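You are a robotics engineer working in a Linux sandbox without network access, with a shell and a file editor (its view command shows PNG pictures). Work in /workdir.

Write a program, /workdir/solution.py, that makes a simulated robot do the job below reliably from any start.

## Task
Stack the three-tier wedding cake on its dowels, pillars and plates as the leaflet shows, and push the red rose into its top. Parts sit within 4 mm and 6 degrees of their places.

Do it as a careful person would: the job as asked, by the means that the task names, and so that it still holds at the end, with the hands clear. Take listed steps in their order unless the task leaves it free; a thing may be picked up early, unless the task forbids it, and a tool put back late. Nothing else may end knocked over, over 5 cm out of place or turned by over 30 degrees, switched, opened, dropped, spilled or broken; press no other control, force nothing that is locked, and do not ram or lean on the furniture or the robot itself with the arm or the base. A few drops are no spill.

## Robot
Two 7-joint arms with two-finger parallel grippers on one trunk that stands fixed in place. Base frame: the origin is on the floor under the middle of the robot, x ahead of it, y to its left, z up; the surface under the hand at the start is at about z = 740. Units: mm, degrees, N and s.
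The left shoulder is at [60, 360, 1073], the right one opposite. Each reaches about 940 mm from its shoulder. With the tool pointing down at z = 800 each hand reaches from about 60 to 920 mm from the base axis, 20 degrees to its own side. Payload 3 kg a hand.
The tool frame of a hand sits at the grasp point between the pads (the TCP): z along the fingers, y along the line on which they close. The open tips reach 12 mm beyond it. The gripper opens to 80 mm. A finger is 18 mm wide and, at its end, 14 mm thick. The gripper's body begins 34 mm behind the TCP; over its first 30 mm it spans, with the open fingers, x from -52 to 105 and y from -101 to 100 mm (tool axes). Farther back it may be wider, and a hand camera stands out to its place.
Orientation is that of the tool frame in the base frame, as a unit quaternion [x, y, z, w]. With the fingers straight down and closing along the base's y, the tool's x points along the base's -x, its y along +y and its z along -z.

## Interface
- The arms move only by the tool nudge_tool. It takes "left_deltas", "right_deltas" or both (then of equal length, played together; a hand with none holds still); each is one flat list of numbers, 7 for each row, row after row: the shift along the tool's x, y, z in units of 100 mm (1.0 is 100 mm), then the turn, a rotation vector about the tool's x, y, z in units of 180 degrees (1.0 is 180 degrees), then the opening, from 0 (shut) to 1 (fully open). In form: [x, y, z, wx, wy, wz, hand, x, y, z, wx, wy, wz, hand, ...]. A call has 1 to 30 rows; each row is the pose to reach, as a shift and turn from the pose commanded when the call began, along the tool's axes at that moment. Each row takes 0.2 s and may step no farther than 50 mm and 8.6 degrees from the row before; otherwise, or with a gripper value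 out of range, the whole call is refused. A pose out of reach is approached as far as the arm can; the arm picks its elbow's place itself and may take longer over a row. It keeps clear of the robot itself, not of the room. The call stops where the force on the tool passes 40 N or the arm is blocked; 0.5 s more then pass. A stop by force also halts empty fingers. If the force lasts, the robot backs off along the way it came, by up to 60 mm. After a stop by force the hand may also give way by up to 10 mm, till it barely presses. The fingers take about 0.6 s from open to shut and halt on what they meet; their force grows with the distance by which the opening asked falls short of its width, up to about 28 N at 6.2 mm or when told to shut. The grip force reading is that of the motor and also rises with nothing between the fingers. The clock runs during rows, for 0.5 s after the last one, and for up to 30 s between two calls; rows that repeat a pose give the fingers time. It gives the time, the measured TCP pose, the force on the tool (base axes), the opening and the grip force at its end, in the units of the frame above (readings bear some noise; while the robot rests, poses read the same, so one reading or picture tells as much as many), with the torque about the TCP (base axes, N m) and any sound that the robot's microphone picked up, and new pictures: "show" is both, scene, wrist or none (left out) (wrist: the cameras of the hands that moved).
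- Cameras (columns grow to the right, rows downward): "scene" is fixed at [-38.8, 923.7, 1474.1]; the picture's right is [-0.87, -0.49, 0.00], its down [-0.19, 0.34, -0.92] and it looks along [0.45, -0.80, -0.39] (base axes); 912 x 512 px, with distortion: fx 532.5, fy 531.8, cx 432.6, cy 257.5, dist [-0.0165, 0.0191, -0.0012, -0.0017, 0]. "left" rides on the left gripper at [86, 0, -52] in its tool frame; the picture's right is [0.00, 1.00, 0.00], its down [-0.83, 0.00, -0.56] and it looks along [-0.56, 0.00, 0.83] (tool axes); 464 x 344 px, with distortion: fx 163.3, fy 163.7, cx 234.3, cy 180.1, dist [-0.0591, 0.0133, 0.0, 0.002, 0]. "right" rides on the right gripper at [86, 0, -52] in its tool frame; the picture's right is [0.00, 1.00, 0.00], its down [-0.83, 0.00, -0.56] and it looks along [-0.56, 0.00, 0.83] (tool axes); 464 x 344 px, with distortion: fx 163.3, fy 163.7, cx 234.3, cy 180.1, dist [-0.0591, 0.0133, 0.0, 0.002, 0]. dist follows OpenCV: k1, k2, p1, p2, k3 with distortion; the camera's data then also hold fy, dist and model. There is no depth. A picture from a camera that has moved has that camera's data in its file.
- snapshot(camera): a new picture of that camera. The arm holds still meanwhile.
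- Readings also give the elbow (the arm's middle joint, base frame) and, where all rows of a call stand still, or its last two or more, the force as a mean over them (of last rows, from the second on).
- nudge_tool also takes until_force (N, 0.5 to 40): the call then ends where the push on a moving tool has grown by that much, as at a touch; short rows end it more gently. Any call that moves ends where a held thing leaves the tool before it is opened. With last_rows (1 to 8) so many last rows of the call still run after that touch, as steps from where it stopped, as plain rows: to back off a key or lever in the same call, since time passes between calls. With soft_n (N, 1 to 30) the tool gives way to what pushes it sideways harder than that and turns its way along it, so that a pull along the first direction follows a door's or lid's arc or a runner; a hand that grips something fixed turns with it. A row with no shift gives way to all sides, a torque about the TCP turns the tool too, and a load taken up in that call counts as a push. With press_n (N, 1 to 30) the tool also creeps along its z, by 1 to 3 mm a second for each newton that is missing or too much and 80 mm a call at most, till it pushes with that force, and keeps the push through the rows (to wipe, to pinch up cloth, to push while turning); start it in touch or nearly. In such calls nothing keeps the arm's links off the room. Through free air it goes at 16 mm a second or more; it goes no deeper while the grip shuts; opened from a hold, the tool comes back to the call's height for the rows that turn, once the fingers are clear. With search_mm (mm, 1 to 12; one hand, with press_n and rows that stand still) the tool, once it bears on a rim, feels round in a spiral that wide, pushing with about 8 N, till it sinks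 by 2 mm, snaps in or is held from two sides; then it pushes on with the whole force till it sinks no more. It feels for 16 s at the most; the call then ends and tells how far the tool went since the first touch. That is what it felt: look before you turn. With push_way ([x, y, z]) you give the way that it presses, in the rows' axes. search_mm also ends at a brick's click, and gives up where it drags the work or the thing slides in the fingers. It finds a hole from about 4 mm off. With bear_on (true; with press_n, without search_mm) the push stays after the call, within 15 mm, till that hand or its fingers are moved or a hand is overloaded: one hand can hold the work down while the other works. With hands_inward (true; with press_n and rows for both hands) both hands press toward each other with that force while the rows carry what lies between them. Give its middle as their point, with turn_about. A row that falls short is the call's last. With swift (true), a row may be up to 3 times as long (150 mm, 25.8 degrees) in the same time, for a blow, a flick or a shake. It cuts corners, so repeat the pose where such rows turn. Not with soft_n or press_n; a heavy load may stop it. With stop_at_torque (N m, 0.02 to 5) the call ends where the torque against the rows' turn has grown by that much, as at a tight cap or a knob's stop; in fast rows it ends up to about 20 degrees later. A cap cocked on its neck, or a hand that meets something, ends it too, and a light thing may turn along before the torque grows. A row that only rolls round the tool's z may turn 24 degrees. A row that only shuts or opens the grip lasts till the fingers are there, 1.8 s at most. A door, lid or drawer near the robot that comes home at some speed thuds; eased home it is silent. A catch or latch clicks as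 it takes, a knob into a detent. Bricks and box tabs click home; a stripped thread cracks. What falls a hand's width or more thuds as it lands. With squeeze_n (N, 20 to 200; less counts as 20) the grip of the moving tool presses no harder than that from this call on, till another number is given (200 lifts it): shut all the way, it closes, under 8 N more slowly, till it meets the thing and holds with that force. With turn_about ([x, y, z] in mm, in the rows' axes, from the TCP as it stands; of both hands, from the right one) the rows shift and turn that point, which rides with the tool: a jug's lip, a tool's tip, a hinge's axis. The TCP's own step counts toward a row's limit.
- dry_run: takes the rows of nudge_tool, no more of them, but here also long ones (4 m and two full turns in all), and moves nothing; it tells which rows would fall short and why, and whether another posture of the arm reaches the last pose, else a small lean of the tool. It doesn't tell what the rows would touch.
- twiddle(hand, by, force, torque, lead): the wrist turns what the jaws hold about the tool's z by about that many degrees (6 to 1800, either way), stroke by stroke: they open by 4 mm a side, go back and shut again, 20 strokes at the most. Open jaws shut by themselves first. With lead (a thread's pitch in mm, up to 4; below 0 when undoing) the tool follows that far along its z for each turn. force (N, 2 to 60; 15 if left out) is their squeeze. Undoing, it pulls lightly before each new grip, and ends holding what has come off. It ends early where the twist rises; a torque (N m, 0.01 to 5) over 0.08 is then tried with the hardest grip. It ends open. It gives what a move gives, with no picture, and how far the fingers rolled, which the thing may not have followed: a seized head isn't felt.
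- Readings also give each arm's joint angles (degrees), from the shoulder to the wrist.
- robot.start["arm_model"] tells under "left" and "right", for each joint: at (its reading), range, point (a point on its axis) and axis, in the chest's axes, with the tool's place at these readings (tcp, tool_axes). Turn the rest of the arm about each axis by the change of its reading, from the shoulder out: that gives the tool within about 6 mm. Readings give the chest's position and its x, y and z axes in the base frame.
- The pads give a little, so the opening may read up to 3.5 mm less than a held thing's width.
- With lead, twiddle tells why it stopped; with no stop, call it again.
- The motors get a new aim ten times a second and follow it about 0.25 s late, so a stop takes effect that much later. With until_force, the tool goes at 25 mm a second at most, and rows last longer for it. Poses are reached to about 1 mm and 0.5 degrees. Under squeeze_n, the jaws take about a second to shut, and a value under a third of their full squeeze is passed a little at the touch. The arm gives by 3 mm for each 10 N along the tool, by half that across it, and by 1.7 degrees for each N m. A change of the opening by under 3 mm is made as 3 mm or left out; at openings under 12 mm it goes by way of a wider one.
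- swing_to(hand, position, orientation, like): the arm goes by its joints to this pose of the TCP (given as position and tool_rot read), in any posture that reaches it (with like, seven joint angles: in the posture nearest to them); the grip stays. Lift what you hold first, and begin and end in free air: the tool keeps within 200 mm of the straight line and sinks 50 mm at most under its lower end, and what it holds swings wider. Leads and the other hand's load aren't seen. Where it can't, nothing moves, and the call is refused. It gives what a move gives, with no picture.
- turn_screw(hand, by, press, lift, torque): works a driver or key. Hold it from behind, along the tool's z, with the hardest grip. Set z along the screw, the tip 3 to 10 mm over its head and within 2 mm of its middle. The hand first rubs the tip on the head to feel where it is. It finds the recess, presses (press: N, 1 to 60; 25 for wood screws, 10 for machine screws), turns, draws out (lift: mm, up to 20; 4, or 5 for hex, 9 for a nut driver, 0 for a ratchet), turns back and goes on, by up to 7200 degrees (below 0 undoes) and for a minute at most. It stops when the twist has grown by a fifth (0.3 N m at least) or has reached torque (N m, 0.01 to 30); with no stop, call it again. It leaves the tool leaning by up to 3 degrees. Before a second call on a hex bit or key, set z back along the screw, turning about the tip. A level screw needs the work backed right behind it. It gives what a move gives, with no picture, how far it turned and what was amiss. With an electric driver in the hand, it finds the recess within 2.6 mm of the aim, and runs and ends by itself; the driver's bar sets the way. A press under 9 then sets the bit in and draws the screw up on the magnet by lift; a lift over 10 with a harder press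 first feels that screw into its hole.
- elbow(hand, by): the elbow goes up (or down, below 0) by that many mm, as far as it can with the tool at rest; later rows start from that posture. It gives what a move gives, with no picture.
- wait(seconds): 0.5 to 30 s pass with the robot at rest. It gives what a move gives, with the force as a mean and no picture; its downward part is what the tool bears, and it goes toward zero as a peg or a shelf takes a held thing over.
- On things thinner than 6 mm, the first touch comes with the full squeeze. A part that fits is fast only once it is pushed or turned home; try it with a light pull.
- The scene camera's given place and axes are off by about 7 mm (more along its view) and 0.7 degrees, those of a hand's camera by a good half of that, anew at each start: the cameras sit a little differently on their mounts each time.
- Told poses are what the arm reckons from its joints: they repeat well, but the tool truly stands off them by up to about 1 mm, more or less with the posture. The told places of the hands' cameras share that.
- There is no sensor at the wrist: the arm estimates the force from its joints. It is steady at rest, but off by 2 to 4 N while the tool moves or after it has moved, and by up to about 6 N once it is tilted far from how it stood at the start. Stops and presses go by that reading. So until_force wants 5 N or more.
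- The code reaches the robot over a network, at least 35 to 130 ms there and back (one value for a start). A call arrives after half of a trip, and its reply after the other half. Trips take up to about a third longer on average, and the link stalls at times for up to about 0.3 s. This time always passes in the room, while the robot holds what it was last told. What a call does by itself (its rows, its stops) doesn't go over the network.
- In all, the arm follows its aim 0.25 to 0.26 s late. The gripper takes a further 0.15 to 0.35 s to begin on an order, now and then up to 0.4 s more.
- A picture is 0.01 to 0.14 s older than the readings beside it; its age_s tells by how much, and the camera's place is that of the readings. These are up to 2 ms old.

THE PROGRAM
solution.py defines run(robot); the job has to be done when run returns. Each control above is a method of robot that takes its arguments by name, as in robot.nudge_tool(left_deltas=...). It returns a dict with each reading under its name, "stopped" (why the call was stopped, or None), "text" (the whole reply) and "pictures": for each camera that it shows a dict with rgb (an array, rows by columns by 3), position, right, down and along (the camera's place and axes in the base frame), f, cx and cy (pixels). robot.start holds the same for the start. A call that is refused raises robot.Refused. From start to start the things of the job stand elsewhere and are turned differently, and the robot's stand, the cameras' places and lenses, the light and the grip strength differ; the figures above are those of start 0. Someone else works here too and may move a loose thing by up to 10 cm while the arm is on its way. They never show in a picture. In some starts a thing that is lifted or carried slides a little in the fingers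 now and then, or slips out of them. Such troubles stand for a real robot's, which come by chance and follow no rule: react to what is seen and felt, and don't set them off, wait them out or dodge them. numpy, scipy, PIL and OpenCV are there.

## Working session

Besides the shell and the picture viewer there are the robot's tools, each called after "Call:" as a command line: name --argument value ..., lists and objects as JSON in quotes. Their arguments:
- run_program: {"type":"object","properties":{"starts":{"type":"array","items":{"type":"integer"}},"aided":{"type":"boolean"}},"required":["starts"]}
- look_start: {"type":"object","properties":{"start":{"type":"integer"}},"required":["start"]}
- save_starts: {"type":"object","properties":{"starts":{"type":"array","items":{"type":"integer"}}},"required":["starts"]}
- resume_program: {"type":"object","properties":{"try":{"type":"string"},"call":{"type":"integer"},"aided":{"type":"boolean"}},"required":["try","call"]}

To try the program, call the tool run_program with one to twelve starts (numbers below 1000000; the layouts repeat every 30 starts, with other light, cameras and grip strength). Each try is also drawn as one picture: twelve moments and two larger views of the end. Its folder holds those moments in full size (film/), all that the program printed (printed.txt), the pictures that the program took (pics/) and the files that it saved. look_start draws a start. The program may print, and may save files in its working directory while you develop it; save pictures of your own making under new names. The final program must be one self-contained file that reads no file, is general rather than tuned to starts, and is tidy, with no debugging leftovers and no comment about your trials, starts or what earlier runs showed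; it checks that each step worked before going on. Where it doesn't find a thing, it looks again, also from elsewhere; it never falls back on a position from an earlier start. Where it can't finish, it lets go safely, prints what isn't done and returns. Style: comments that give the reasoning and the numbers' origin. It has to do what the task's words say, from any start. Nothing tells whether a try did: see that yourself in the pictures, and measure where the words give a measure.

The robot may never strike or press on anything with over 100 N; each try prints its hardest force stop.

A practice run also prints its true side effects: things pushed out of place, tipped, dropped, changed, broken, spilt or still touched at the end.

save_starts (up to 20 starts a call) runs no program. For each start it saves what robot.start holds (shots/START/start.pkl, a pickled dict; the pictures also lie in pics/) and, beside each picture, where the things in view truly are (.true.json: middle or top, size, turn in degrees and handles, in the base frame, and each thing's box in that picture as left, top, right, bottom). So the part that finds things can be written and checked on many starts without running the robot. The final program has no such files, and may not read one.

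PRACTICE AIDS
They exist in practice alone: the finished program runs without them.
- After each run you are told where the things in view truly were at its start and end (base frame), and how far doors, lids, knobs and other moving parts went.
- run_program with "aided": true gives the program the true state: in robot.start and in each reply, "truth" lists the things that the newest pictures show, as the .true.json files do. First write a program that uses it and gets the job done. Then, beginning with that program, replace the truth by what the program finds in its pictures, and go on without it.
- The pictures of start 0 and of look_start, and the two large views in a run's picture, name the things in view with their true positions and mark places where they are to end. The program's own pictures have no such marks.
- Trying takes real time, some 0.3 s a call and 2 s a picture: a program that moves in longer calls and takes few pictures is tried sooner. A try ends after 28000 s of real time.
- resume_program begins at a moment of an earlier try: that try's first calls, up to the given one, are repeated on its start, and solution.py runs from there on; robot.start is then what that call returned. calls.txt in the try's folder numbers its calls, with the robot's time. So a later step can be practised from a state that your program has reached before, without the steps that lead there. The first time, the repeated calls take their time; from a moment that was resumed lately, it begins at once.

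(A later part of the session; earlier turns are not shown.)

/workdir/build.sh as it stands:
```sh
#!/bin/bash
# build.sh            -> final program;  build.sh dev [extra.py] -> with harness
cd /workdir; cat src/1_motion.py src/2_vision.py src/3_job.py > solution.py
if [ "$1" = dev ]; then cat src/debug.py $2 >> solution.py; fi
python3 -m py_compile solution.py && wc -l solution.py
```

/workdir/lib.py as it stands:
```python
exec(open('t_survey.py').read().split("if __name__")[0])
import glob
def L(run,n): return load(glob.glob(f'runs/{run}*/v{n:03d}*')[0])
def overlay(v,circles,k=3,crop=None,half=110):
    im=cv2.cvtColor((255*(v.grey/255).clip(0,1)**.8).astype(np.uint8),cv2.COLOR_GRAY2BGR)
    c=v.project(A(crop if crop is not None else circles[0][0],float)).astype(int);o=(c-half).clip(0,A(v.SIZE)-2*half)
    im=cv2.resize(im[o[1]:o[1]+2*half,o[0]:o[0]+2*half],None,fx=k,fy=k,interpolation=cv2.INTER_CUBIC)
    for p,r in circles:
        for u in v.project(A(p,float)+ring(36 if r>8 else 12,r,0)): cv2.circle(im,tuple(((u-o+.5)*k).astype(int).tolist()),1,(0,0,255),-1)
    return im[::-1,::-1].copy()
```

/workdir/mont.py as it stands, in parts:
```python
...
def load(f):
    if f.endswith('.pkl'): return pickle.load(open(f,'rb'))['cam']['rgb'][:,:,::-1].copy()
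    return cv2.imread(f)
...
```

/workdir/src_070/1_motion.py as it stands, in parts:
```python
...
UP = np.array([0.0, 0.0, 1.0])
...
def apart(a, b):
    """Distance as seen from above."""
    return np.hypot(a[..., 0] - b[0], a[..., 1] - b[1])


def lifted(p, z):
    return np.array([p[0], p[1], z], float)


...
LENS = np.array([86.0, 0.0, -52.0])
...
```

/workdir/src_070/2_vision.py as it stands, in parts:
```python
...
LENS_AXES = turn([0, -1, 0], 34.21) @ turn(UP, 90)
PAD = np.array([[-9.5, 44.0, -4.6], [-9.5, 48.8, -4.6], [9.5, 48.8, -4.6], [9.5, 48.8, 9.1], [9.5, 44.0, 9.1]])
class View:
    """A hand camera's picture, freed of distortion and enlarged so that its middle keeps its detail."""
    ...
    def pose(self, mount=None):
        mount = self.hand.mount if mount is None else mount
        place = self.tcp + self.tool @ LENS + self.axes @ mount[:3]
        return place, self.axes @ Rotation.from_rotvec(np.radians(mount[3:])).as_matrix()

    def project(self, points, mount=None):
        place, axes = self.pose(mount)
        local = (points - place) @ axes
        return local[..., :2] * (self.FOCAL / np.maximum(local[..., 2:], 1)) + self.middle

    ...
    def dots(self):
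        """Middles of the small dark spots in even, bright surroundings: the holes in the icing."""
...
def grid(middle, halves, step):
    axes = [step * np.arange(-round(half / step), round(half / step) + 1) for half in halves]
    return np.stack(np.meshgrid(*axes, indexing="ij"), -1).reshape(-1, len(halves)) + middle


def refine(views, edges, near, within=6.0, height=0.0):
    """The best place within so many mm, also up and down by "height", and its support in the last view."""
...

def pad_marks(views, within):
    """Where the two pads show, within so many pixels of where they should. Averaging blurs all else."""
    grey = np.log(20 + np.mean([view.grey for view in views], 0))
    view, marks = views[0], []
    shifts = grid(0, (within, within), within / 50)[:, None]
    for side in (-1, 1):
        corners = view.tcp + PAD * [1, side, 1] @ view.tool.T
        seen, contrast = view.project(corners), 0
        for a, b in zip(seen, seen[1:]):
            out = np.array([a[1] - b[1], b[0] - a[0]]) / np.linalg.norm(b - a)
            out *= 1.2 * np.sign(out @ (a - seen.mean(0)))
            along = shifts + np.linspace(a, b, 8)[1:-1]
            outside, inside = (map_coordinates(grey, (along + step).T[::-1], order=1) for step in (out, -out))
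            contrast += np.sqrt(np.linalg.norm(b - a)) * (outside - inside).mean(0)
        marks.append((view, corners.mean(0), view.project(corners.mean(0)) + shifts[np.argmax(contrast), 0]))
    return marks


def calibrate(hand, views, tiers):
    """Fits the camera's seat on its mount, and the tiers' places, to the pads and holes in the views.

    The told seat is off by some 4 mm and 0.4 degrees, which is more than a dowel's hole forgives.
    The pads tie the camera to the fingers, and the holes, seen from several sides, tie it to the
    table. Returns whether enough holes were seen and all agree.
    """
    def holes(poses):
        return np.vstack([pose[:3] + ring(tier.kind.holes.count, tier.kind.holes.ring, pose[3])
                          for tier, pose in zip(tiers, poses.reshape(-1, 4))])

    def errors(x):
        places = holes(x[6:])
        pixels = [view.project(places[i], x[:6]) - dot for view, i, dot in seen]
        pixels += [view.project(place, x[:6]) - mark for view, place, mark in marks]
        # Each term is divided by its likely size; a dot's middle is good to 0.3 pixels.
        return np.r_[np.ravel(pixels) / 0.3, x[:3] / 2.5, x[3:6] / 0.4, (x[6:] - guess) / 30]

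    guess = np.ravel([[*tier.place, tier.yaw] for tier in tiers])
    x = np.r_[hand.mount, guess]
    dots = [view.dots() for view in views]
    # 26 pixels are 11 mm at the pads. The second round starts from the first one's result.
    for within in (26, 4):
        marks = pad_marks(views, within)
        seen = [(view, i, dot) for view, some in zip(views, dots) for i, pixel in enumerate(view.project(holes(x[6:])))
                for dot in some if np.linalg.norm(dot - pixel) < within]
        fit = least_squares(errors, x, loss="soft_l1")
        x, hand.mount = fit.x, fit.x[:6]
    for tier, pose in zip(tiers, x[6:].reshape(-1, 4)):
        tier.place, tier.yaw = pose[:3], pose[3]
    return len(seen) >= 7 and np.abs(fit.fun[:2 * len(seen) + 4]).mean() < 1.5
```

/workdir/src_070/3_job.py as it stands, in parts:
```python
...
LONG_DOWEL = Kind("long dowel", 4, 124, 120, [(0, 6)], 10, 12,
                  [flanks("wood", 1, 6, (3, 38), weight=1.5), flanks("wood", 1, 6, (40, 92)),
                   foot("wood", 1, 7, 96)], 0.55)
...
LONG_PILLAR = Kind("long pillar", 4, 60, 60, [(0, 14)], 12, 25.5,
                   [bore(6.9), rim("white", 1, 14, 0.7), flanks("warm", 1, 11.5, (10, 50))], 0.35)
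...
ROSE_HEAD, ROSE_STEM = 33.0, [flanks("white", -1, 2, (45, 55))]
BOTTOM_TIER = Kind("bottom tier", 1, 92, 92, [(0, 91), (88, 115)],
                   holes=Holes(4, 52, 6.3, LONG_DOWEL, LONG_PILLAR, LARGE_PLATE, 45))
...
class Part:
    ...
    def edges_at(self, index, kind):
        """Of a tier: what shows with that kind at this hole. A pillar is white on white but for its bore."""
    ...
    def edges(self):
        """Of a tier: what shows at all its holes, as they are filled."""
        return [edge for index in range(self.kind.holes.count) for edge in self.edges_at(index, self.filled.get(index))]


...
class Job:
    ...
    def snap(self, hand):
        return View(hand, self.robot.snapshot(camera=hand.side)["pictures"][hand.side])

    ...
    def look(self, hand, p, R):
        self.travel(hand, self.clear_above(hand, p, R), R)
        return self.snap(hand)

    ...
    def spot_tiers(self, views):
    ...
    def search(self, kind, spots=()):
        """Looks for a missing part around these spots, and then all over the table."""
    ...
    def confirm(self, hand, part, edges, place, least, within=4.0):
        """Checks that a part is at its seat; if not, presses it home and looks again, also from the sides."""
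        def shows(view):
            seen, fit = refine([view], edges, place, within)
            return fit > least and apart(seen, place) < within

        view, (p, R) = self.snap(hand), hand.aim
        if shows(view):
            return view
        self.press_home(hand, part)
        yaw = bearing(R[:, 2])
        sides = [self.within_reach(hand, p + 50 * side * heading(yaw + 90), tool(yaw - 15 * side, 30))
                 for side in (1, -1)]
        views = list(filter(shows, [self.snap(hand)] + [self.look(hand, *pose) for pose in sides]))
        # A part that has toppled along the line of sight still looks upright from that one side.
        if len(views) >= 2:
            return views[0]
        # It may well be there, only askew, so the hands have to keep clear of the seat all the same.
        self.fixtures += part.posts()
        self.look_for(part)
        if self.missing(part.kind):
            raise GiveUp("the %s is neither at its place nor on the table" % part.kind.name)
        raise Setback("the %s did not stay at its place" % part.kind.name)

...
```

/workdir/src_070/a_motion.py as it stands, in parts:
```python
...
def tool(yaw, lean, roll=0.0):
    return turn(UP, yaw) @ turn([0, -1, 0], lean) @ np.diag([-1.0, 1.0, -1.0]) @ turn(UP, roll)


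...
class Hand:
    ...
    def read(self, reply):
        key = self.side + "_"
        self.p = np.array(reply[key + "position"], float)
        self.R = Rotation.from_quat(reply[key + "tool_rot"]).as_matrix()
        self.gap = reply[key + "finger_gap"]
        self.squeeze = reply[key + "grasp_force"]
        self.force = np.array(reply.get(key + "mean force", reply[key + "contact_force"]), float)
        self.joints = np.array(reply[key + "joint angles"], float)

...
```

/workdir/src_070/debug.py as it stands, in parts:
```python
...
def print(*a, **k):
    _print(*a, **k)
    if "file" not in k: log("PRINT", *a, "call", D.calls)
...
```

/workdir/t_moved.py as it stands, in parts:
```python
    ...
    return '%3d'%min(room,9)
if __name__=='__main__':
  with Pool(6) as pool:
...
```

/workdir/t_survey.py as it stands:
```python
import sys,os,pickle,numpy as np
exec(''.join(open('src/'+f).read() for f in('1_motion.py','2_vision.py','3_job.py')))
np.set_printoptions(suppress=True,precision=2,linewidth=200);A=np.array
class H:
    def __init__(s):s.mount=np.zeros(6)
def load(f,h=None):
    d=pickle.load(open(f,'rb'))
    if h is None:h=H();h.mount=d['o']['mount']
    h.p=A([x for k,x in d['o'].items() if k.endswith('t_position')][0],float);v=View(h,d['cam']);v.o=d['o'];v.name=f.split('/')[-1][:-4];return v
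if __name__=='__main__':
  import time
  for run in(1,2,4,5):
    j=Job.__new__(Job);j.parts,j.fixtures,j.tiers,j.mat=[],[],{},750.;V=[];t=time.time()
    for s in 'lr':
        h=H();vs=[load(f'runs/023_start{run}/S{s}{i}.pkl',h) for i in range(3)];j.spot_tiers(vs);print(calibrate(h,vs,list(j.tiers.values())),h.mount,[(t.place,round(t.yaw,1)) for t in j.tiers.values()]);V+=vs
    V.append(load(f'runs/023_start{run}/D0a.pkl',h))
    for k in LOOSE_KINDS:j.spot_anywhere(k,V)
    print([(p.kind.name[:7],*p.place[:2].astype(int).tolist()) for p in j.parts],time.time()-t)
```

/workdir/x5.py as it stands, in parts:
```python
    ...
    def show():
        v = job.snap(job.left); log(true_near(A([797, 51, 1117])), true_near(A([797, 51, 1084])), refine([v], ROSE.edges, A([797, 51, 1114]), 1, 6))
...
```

View /workdir/mh.png

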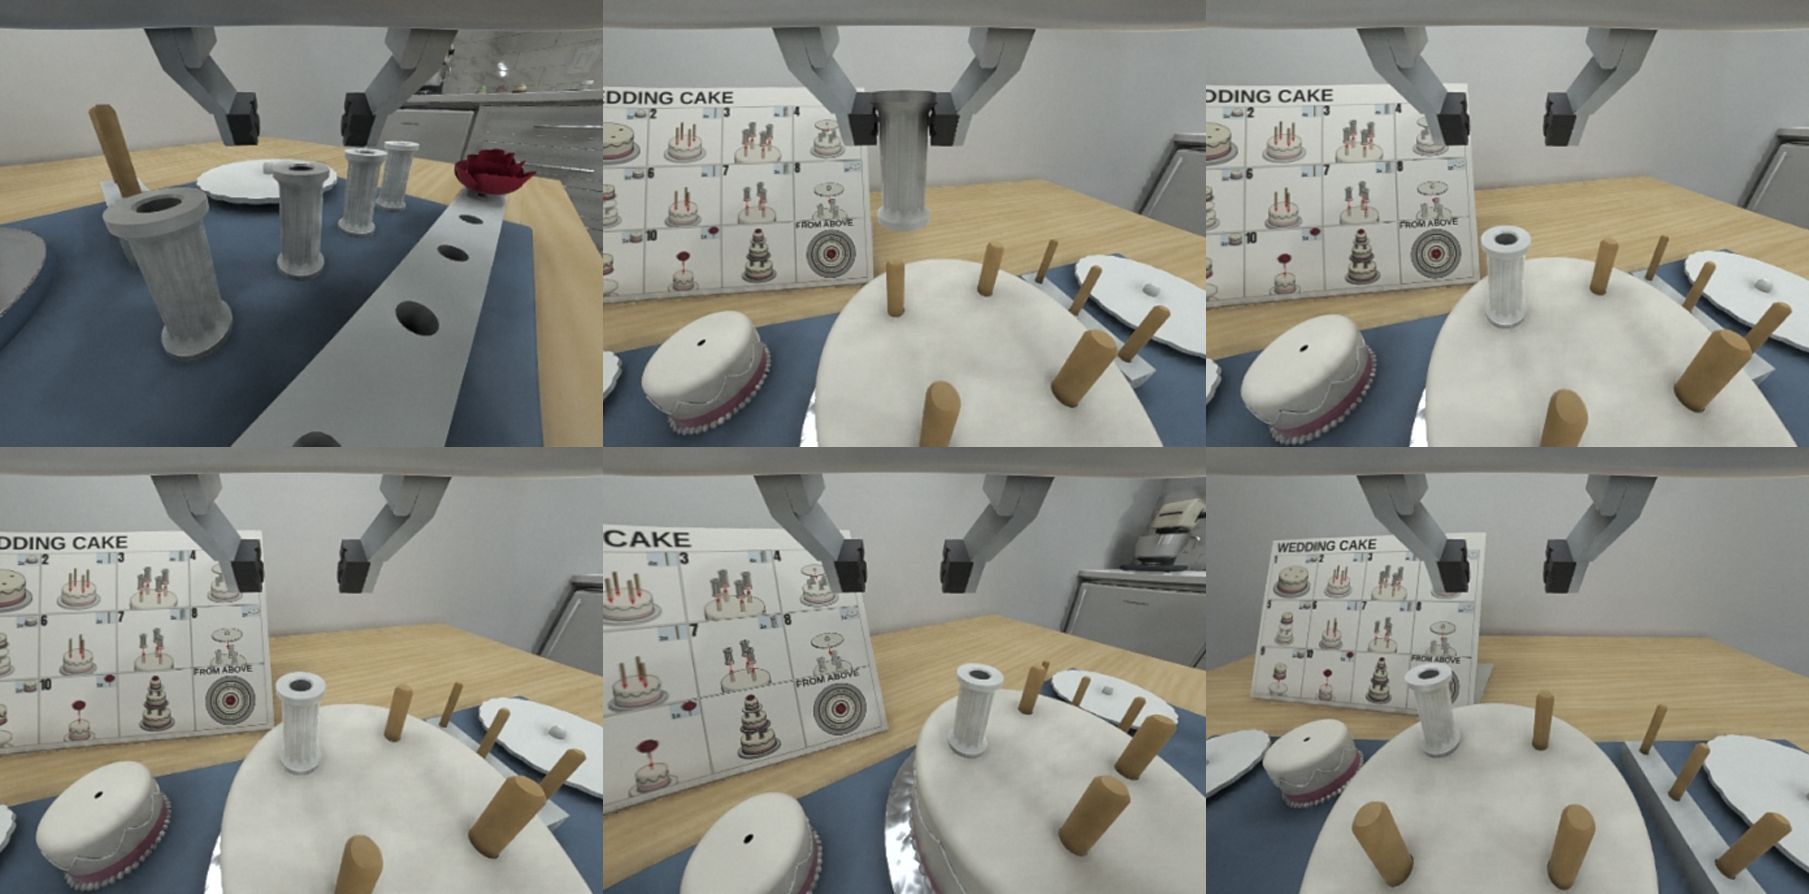

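```bash
cd /workdir && cat > t_121.py <<'E'
exec(open('lib.py').read())
import json
def pic(f,h):
    c=json.load(open(f[:-4]+'.json')); c['rgb']=cv2.imread(f)[...,::-1]
    ax=A([c['right'],c['down'],c['along']]).T
    h.p=A(c['position'])-ax@LENS_AXES.T@LENS
    return View(h,c)
if __name__=='__main__':
    d='runs/070_start121/pics/'; F=sorted(glob.glob(d+'*.png'))[3:]
    j=Job.__new__(Job);j.parts,j.fixtures,j.tiers,j.mat=[],[],{},750.;hs={}
    for s,fs in (('left',F[:4]),('right',F[4:8])):
        h=hs[s]=H();vs=[pic(f,h) for f in fs];j.spot_tiers(vs);print(calibrate(h,vs,list(j.tiers.values())),h.mount,[(t.place,round(t.yaw,1)) for t in j.tiers.values()])
    t=j.tiers['bottom tier']; t.place=t.place+.7*UP; t.filled={i:LONG_DOWEL for i in range(4)}
    v=pic(d+'205_left.png',hs['left']); p,f=refine([v],t.edges(),t.place,height=.5); print(p,f); t.place=lifted(p,t.place[2])
    i=np.argmin(apart(t.place+t.holes(),A([832,87])))
    for n in (229,234,236,238):
        v=pic(d+'%d_left.png'%n,hs['left']); e=t.edges_at(i,LONG_PILLAR)
        s,f=refine([v],e,t.place,4.0); s2,f2=refine([v],e,t.place,4.0,2.0); print(n,s-t.place,round(float(f),2),s2-t.place,round(float(f2),2),v.pose()[0]-(t.place+e[0].at))
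E
python3 t_121.py; grep -h ' shows \[' runs/0[4-6]*/log.txt | grep -v 'T\[.*\(rose\|plate\|top\)' | python3 -c "
import sys,re,numpy as np
d=np.array([[*map(float,re.search(r' d \[([^\]]*)\]',l).group(1).split()),float(re.search(r'fit ([-0-9.]*)',l).group(1))] for l in sys.stdin])
r=np.hypot(d[:,0],d[:,1]);print(len(d),np.percentile(r,[50,90,95,99,100]),np.percentile(d[:,3],[0,1,5,50]))"
```

```text
True [ 0.48 -0.66  0.9  -0.1   0.4  -0.27] [(array([794.47,  50.19, 840.98]), np.float64(135.0)), (array([699.61, 319.98, 843.2 ]), np.float64(120.1))]
True [-3.6  -8.7  -0.87 -0.08 -0.77  0.32] [(array([789.94,  48.77, 844.24]), np.float64(134.7)), (array([696.52, 319.88, 843.99]), np.float64(119.7))]
[794.14  50.77 843.99] 0.80514574
229 [-5.8  1.8  0. ] 0.99 [-0.55  0.5  -3.65] 1.0 [-96.77  26.8   60.18]
234 [-5.65  1.85  0.  ] 0.99 [-0.7   0.5  -3.45] 1.0 [-96.97  27.2   60.08]
236 [-3.8  6.3  0. ] 0.98 [ 0.45  0.7  -3.8 ] 0.99 [-73.81  99.12  60.68]
238 [-6.45 -3.    0.  ] 0.96 [-0.55 -0.5  -3.8 ] 0.99 [-113.58  -48.35   60.28]
653 [1.         2.04938432 2.3430749  3.39362634 7.07742891] [0.01   0.7152 0.79   0.99  ]
```

```bash
cd /workdir && cat > t_121b.py <<'E'
exec(open('t_121.py').read().split("if __name__")[0])
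d='runs/070_start121/pics/'; F=sorted(glob.glob(d+'*.png'))[3:]
h=H();vs=[pic(f,h) for f in F[4:8]]
ms=pad_marks(vs,26)
print([(m-v.project(p)) for v,p,m in ms],[len(v.dots()) for v in vs])
g=np.mean([v.grey for v in vs],0); im=cv2.cvtColor(g.astype(np.uint8),cv2.COLOR_GRAY2BGR)
k=3; im=cv2.resize(im,None,fx=k,fy=k,interpolation=cv2.INTER_CUBIC)
for side,(v,p,m) in zip((-1,1),ms):
    c=v.project(v.tcp+PAD*[1,side,1]@v.tool.T)
    cv2.polylines(im,[((c+.5)*k).astype(np.int32)],False,(255,0,0)); cv2.polylines(im,[((c+m-v.project(p)+.5)*k).astype(np.int32)],False,(0,0,255))
top=im[900:1400,560:1600]
row=[]
for v in vs:
    a=cv2.cvtColor(v.grey.astype(np.uint8),cv2.COLOR_GRAY2BGR)
    for q in v.dots(): cv2.circle(a,tuple(q.astype(int).tolist()),7,(0,0,255))
    row.append(cv2.resize(a,(520,404)))
cv2.imwrite('mh.png',np.vstack([top,np.hstack(row[:2]),np.hstack(row[2:])]))
E
python3 t_121b.py
```

```text
[array([15.08, 25.48]), array([13.52, 19.76])] [6, 10, 13, 4]
```

View /workdir/mh.png

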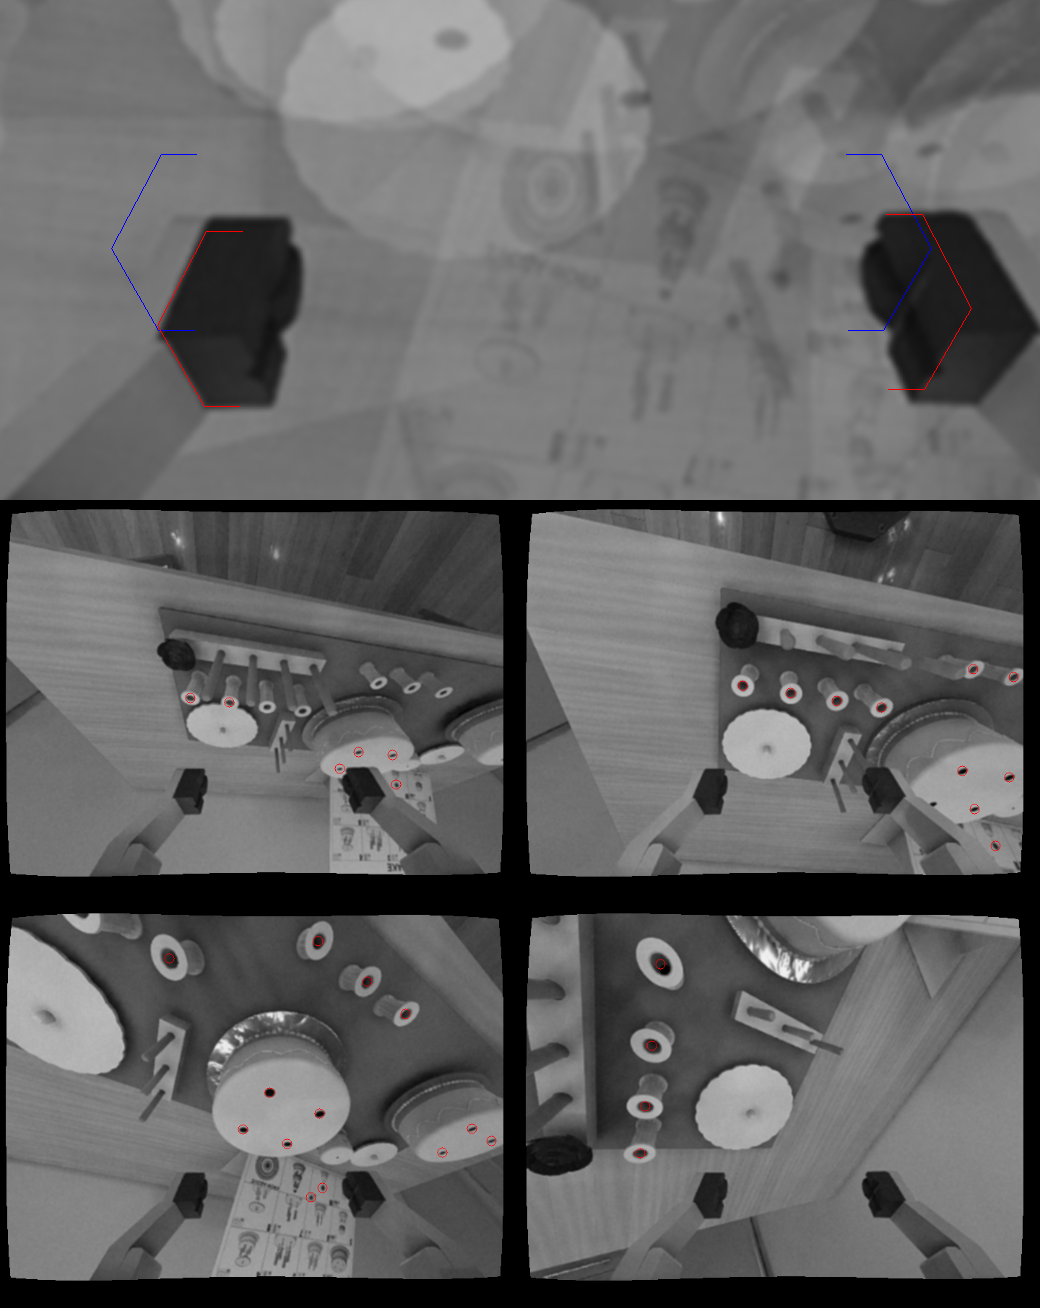

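```bash
cd /workdir && grep -h '^[0-9]* calib' runs/0[3-6]*/log.txt | python3 -c "
import sys,re,numpy as np
np.set_printoptions(suppress=True,precision=1)
d=np.unique(np.array([[*map(float,re.search(r'(?:True|False) \[([^\]]*)\]',l).group(1).split())] for l in sys.stdin]).round(1),axis=0)
print(len(d),d.mean(0),d.std(0),d.min(0),d.max(0)); print(np.percentile(np.linalg.norm(d[:,:3],axis=1),[50,90,99,100]))"
python3 - <<'E'
def sub(f,a,b,n=1):
    s=open(f).read(); assert s.count(a)==n,(a,s.count(a)); open(f,'w').write(s.replace(a,b))
v='/workdir/src/2_vision.py'
s=open(v).read()
a=s.index('def pad_marks'); b=s.index('def calibrate')
s=s[:a]+'''def darkness(grey, outlines):
    """How much darker the picture is just inside each of these open outlines than just outside."""
    total = 0
    for a, b in zip(outlines.swapaxes(0, 1), outlines.swapaxes(0, 1)[1:]):
        length = np.linalg.norm(b - a, axis=1, keepdims=True)
        out = (b - a)[:, ::-1] * [-1, 1] / length
        out *= 1.2 * np.sign((out * (a - outlines.mean(1))).sum(1, keepdims=True))
        along = np.linspace(a, b, 8, axis=1)[:, 1:-1]
        outside, inside = (map_coordinates(grey, (along + step[:, None]).T[::-1], order=1) for step in (out, -out))
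        total += np.sqrt(length[:, 0]) * (outside - inside).mean(0)
    return total


def pad_marks(views):
    """The middles of the two pads, and the pixels at which they show. Averaging the views blurs all else.

    Both pads are first sought together, over all shifts of the camera up to 18 mm, and then each by itself.
    """
    grey, view = np.log(20 + np.mean([view.grey for view in views], 0)), views[0]
    pads = view.tcp + np.array([PAD, PAD * [1, -1, 1]]) @ view.tool.T
    shifts = grid(0, (18, 18, 18), 1.0)
    outlines = view.project(pads[:, None] + shifts[:, None])
    best = np.argmax(sum(darkness(grey, outline) for outline in outlines))
    nudges = grid(0, (3, 3), 0.1)
    marks = [view.project(pad.mean(0) + shifts[best]) + nudges[np.argmax(darkness(grey, outline + nudges[:, None]))]
             for pad, outline in zip(pads, outlines[:, best])]
    return pads.mean(1), np.array(marks)


'''+s[b:]
open(v,'w').write(s)
sub(v,'''        pixels += [view.project(place, x[:6]) - mark for view, place, mark in marks]
        # Each term is divided by its likely size; a dot's middle is good to 0.3 pixels.
        return np.r_[np.ravel(pixels) / 0.3, x[:3] / 2.5, x[3:6] / 0.4, (x[6:] - guess) / 30]
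''','''        pixels += list(views[0].project(pads, x[:6]) - marks)
        # Each term is divided by its likely size; a dot's middle is good to 0.3 pixels.
        return np.r_[np.ravel(pixels) / 0.3, x[:3] / 4, x[3:6] / 0.4, (x[6:] - guess) / 30]
''')
sub(v,'''    dots = [view.dots() for view in views]
    # 26 pixels are 11 mm at the pads. The second round starts from the first one's result.
    for within in (26, 4):
        marks = pad_marks(views, within)
        seen = [(view, i, dot) for view, some in zip(views, dots) for i, pixel in enumerate(view.project(holes(x[6:])))
                for dot in some if np.linalg.norm(dot - pixel) < within]
''','''    dots, (pads, marks) = [view.dots() for view in views], pad_marks(views)
    # Dots count as holes within so many pixels: none at first, so that the pads alone make a start.
    for within in (0, 26, 4):
        seen = [(view, i, dot) for view, some in zip(views, dots) for i, pixel in enumerate(view.project(holes(x[6:])))
                for dot in some if np.linalg.norm(dot - pixel) < within]
''')
E
cat > t_cal.py <<'E'
exec(open('t_121.py').read().split("if __name__")[0])
from multiprocessing import Pool
import time
def one(d):
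    F=sorted(glob.glob(d+'/pics/*.png'))[3:11]
    if [f.split('_')[-1] for f in F]!=['left.png']*4+['right.png']*4: return None
    j=Job.__new__(Job);j.parts,j.fixtures,j.tiers,j.mat=[],[],{},750.;out=[]
    for s,fs in (('left',F[:4]),('right',F[4:8])):
        h=H();vs=[pic(f,h) for f in fs];j.spot_tiers(vs);t=time.time()
        ok=calibrate(h,vs,list(j.tiers.values()))
        out.append([ok,*h.mount,*(j.tiers['bottom tier'].place-[795,50,841.3]),*(j.tiers['middle tier'].place-[700,320,843.3] if 'middle tier' in j.tiers else [np.nan]*3),time.time()-t])
    return out
if __name__=='__main__':
    ds={d.split('_')[-1]:d for d in sorted(glob.glob('runs/0[3-9]*')) if open(d+'/calls.txt').readline().startswith('1 ') and len(glob.glob(d+'/pics/*.png'))>30}
    cv2.setNumThreads(1)
    with Pool(4) as p: R=p.map(one,list(ds.values()))
    N=[n for n,r in zip(ds,R) if r]; R=A([r for r in R if r],float); print(len(N))
    pickle.dump((N,R),open(sys.argv[1],'wb'))
    for s in (0,1):
        print('ok',R[:,s,0].sum(),'time',R[:,s,-1].mean()); 
        for nm,f in (('mean',np.nanmean),('std',np.nanstd),('min',np.nanmin),('max',np.nanmax)): print('  ',nm,f(R[:,s,1:-1],0))
    for n,r in zip(N,R):
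        if np.nanmax(abs(r[:,7:13]))>2 or not r[:,0].all(): print(n,r[0,:-1],r[1,:-1])
E
time python3 t_cal.py cal_new.pkl; mv src/2_vision.py /tmp/v_new.py; cp src_070/2_vision.py src/; python3 t_cal.py cal_old.pkl; cp /tmp/v_new.py src/2_vision.py
```

```text
168 [ 0.5 -0.4  0.5 -0.2  0.   0. ] [2.6 2.1 4.8 0.2 0.3 0.3] [-5.6 -7.3 -9.5 -0.9 -0.7 -0.8] [ 7.1  4.4 12.9  0.4  0.8  0.7]
[ 5.1  9.  11.9 13.1]
79
ok 79.0 time 2.7509292711185505
   mean [ 0.37 -0.56 -0.19 -0.25  0.12  0.02 -0.25 -0.18 -0.3  -0.31 -0.25 -0.01]
   std [2.34 2.03 4.69 0.23 0.24 0.28 0.66 0.76 0.49 0.64 0.74 0.39]
   min [-5.41 -4.49 -9.35 -1.08 -0.68 -0.79 -1.72 -1.87 -1.79 -1.57 -1.87 -1.2 ]
   max [ 5.2   4.19 14.06  0.31  0.7   0.59  1.09  1.26  1.52  1.2   1.21  1.3 ]
ok 79.0 time 2.571306243727479
   mean [ 0.55 -0.81  0.98 -0.14 -0.08  0.08 -0.29 -0.88 -0.44  0.03 -0.81 -0.39]
   std [2.48 2.45 5.06 0.21 0.24 0.28 0.57 0.57 0.51 0.69 0.94 0.64]
   min [ -7.91  -7.56 -10.07  -0.86  -0.73  -0.49  -1.53  -2.13  -2.19  -1.27  -3.21  -1.61]
   max [ 7.16  3.93 13.36  0.35  0.51  0.72  0.79  0.64  0.84  1.44  1.01  0.84]
start16 [ 1.   -1.74  2.06  1.9  -0.6   0.31  0.02  0.1   0.81 -1.19 -0.39  0.6  -0.44] [ 1.   -1.24  0.48 -9.93 -0.34 -0.16  0.2   0.79 -0.41 -2.19  1.12 -0.6  -1.61]
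start17 [ 1.    3.54  1.22 -5.96 -0.15  0.15 -0.21 -0.9  -1.26  0.12 -0.49 -1.32 -0.18] [ 1.    3.97  0.4   4.75 -0.29 -0.73  0.28 -0.78 -1.46 -1.06 -0.45 -2.24 -0.9 ]
start20 [ 1.    0.37 -1.26 -1.91 -0.26  0.16  0.38 -0.21 -0.7  -0.29 -0.59 -0.77 -0.  ] [ 1.   -1.64  2.08 -1.48 -0.16  0.51  0.2  -0.36 -1.03 -0.89 -0.13 -2.16 -0.44]
start24 [ 1.   -2.59 -1.76 -1.75 -0.23  0.4   0.12  0.39 -1.35 -0.14  0.36 -1.34 -0.03] [ 1.   -1.52  2.06 -0.04 -0.4  -0.14  0.16  0.12 -2.11 -0.61  0.87 -3.21 -0.29]
start27 [ 1.   -1.11  0.43  8.28 -0.26 -0.05  0.29 -0.04 -1.11 -1.79  0.07 -0.73 -1.2 ] [ 1.    1.73  3.02 10.62 -0.15 -0.   -0.49  0.16 -2.13 -1.24  1.16 -2.61 -0.86]
start30 [ 1.   -4.15  0.92 -5.75 -0.27 -0.    0.35 -0.5  -1.21  0.17 -0.39 -1.31  0.67] [ 1.   -3.29 -1.81  2.76  0.15  0.25  0.14 -0.88 -1.16 -0.07 -0.65 -2.93  0.84]
start32 [ 1.    0.66 -0.2  -0.01 -0.42  0.13  0.01 -0.45 -0.9   0.12 -0.35 -0.71 -0.18] [ 1.   -1.87  0.91 -2.75  0.21 -0.16 -0.41 -0.72 -1.9  -0.13 -0.24 -2.42 -0.31]
start37 [ 1.   -1.91  1.79  2.1  -0.14  0.38  0.46  0.27 -1.18 -0.3   0.16 -1.35  0.43] [ 1.   -1.12 -3.64  5.62 -0.07 -0.31  0.1  -0.68 -1.23 -0.59 -0.34 -2.34 -0.13]
start45 [ 1.   -0.2  -1.15 -3.88 -0.2   0.53 -0.   -1.1   0.86 -0.43 -1.47  0.34  0.2 ] [ 1.    2.54  2.47  3.56  0.1  -0.33  0.37 -0.06 -0.74 -0.19  0.77 -2.    0.69]
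start118 [ 1.   -0.25  1.91 -2.07 -0.53 -0.01  0.15  0.82 -0.92 -0.37  0.64 -0.86 -0.41] [ 1.    1.44 -0.49 -4.57 -0.15 -0.35 -0.17 -0.54 -2.11 -0.19  0.41 -0.63 -1.17]
start119 [ 1.    1.44 -0.71 12.31 -0.4  -0.03  0.49  0.03  0.13 -0.61 -0.2  -0.05 -0.12] [ 1.    1.19 -2.7   6.77 -0.21  0.13 -0.05  0.45 -1.36 -0.35  0.92 -2.21  0.27]
79
ok 79.0 time 1.8117687762538088
   mean [ 0.37 -0.56 -0.19 -0.25  0.12  0.02 -0.25 -0.18 -0.31 -0.31 -0.25 -0.02]
   std [2.33 2.02 4.57 0.22 0.24 0.29 0.66 0.76 0.49 0.63 0.74 0.38]
   min [-5.43 -4.32 -9.33 -1.09 -0.69 -0.79 -1.76 -1.86 -1.45 -1.5  -1.89 -0.99]
   max [ 5.16  4.24 13.06  0.29  0.7   0.61  1.2   1.27  1.51  1.21  1.21  1.29]
ok 79.0 time 1.662208140650882
   mean [ 0.61 -0.83  0.88 -0.14 -0.08  0.08 -0.38 -0.9  -0.38 -0.03 -0.79 -0.38]
   std [2.34 2.5  4.86 0.2  0.25 0.28 0.8  0.6  0.65 0.78 0.92 0.63]
   min [-4.33 -8.7  -9.53 -0.85 -0.77 -0.51 -5.06 -2.17 -2.39 -3.48 -3.23 -1.57]
   max [ 7.15  3.67 12.51  0.35  0.5   0.72  1.13  0.68  2.94  1.32  0.94  0.81]
start16 [ 1.   -1.75  1.96  1.87 -0.62  0.31  0.03  0.05  0.8  -1.15 -0.42  0.59 -0.41] [ 1.   -1.3   0.7  -9.5  -0.33 -0.12  0.2   1.13 -0.11 -2.39  1.32 -0.67 -1.5 ]
start17 [ 1.    3.48  1.38 -5.78 -0.1   0.17 -0.23 -0.7  -1.26 -0.14 -0.42 -1.3  -0.31] [ 1.    3.95  0.35  4.67 -0.28 -0.74  0.29 -0.87 -1.55 -1.02 -0.49 -2.32 -0.87]
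start20 [ 1.    0.36 -1.32 -1.86 -0.27  0.17  0.39 -0.2  -0.69 -0.34 -0.59 -0.77 -0.02] [ 1.   -1.65  2.03 -1.5  -0.17  0.5   0.21 -0.37 -1.08 -0.89 -0.12 -2.19 -0.45]
start24 [ 1.   -2.54 -1.8  -1.75 -0.24  0.39  0.12  0.35 -1.33 -0.12  0.36 -1.33 -0.02] [ 1.   -1.53  2.   -0.08 -0.41 -0.15  0.16  0.11 -2.17 -0.6   0.88 -3.23 -0.31]
start27 [ 1.   -1.03  0.19  8.04 -0.32 -0.08  0.32 -0.29 -1.08 -1.45 -0.05 -0.73 -0.99] [ 1.    1.91  2.85 10.49 -0.19 -0.03 -0.51 -0.01 -2.11 -1.16  1.02 -2.47 -0.97]
start30 [ 1.   -4.2   0.93 -5.59 -0.26  0.01  0.35 -0.38 -1.21 -0.05 -0.35 -1.29  0.53] [ 1.   -3.29 -1.82  2.7   0.17  0.24  0.15 -0.92 -1.21 -0.1  -0.66 -2.9   0.81]
start32 [ 1.    0.7  -0.24 -0.05 -0.43  0.12  0.01 -0.5  -0.9   0.18 -0.37 -0.7  -0.15] [ 1.   -1.85  0.99 -2.63  0.2  -0.15 -0.41 -0.62 -1.77 -0.15 -0.19 -2.31 -0.31]
start37 [ 1.   -1.94  1.62  2.02 -0.19  0.39  0.48  0.18 -1.18 -0.2   0.1  -1.37  0.53] [ 1.   -1.06 -3.75  5.22 -0.06 -0.34  0.11 -0.95 -1.44 -0.39 -0.53 -2.47 -0.04]
start45 [ 1.   -0.23 -1.   -3.76 -0.17  0.54 -0.02 -0.96  0.86 -0.6  -1.41  0.34  0.11] [ 1.    2.5   2.47  3.48  0.12 -0.32  0.38 -0.12 -0.82 -0.13  0.73 -2.1   0.77]
start119 [ 1.    1.8  -0.57 12.41 -0.35 -0.1   0.45  0.02  0.19 -0.65 -0.14  0.06 -0.42] [ 1.    1.26 -2.97  6.32 -0.22  0.08 -0.05  0.1  -1.66 -0.18  0.74 -2.11  0.13]
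start121 [ 1.    0.48 -0.66  0.9  -0.1   0.4  -0.27 -0.53  0.19 -0.32 -0.39 -0.02 -0.1 ] [ 1.   -3.6  -8.7  -0.87 -0.08 -0.77  0.32 -5.06 -1.23  2.94 -3.48 -0.12  0.69]
real	3m26.116s
user	6m13.059s
sys	0m6.412s
```

```bash
cd /workdir && python3 - <<'E'
def sub(f,a,b,n=1):
    s=open(f).read(); assert s.count(a)==n,(a,s.count(a)); open(f,'w').write(s.replace(a,b))
j='src/3_job.py'
sub(j,'''        def shows(view):
''','''        def shows(view, within):
''')
sub(j,'''        if shows(view):
''','''        if shows(view, within):
''')
sub(j,'''        views = list(filter(shows, [self.snap(hand)] + [self.look(hand, *pose) for pose in sides]))
        # A part that has toppled along the line of sight still looks upright from that one side.
''','''        views = [self.snap(hand)] + [self.look(hand, *pose) for pose in sides]
        # From so flat an angle, 2 mm of error in the seat's height look like 3 mm of distance.
        views = [view for view in views if shows(view, within + 3)]
        # A part that has toppled along the line of sight still looks upright from that one side.
''')
sub('src/2_vision.py','x[:3] / 4,','x[:3] / [2.5, 2.5, 5],')
E
sed -n '/^def calibrate/,$p' src/2_vision.py; awk 'length>120{print FILENAME": "FNR}' src/[123]*.py
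for d in runs/0[3-7]*; do if head -1 $d/calls.txt | grep -q '^1 ' && grep -q 'Done: survey' $d/printed.txt; then n=$(grep -c 'left the tool\|slipped' $d/printed.txt); if [ $n != 0 ]; then echo "$d: $(grep -B1 -A1 'left the tool\|slipped' $d/printed.txt | sed 's/stopped in row.*tool;.*/LEFT/' | cut -c1-60 | tr '\n' '|') $(tail -1 $d/printed.txt | cut -c1-30)"; fi; fi; done; for d in runs/0[3-7]*; do grep -l 'Done: survey' $d/printed.txt; done | wc -l
```

```text
def calibrate(hand, views, tiers):
    """Fits the camera's seat on its mount, and the tiers' places, to the pads and holes in the views.

    The told seat is off by some 4 mm and 0.4 degrees, which is more than a dowel's hole forgives.
    The pads tie the camera to the fingers, and the holes, seen from several sides, tie it to the
    table. Returns whether enough holes were seen and all agree.
    """
    def holes(poses):
        return np.vstack([pose[:3] + ring(tier.kind.holes.count, tier.kind.holes.ring, pose[3])
                          for tier, pose in zip(tiers, poses.reshape(-1, 4))])

    def errors(x):
        places = holes(x[6:])
        pixels = [view.project(places[i], x[:6]) - dot for view, i, dot in seen]
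        pixels += list(views[0].project(pads, x[:6]) - marks)
        # Each term is divided by its likely size; a dot's middle is good to 0.3 pixels.
        return np.r_[np.ravel(pixels) / 0.3, x[:3] / [2.5, 2.5, 5], x[3:6] / 0.4, (x[6:] - guess) / 30]

    guess = np.ravel([[*tier.place, tier.yaw] for tier in tiers])
    x = np.r_[hand.mount, guess]
    dots, (pads, marks) = [view.dots() for view in views], pad_marks(views)
    # Dots count as holes within so many pixels: none at first, so that the pads alone make a start.
    for within in (0, 26, 4):
        seen = [(view, i, dot) for view, some in zip(views, dots) for i, pixel in enumerate(view.project(holes(x[6:])))
                for dot in some if np.linalg.norm(dot - pixel) < within]
        fit = least_squares(errors, x, loss="soft_l1")
        x, hand.mount = fit.x, fit.x[:6]
    for tier, pose in zip(tiers, x[6:].reshape(-1, 4)):
        tier.place, tier.yaw = pose[:3], pose[3]
    return len(seen) >= 7 and np.abs(fit.fun[:2 * len(seen) + 4]).mean() < 1.5


runs/042_start27: Done: survey of the table|Setback: LEFT|Done: long dowels| Gave up: five attempts failed.
runs/043_start27: Setback: the top tier is no longer where it was|Setback: the top tier slipped out|Done: top tier| Done: rose
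runs/043_start35: Done: small plate|Setback: the top tier slipped out|Done: top tier| Done: rose
runs/046_start38: Done: survey of the table|Setback: LEFT|Done: long dowels| Done: rose
runs/046_start44: Done: long dowels|Setback: LEFT|Done: long pillars| Done: rose
runs/051_start108: Done: long pillars|Setback: LEFT|Done: large plate| Done: rose
runs/051_start109: Done: small plate|Setback: LEFT|Done: top tier| Done: rose
runs/057_start109: Done: small plate|Setback: LEFT|Setback: LEFT|Done: top tier| Done: rose
runs/067_start3: Done: long dowels|Setback: LEFT|Setback: no long pillar is to be seen standing on the table| Gave up: five attempts failed.
112
```

```bash
cd /workdir && python3 - <<'E'
f='src/2_vision.py'; s=open(f).read()
a="    # Dots count as holes within so many pixels: none at first, so that the pads alone make a start.\n"
assert a in s
s=s.replace(a,"    # A dot counts as a hole within so many pixels. None does at first, so the pads alone make a start.\n")
open(f,'w').write(s)
E
./build.sh && cp solution.py final_071.py && rm -rf src_071 && cp -r src src_071
```

```text
1296 solution.py
```

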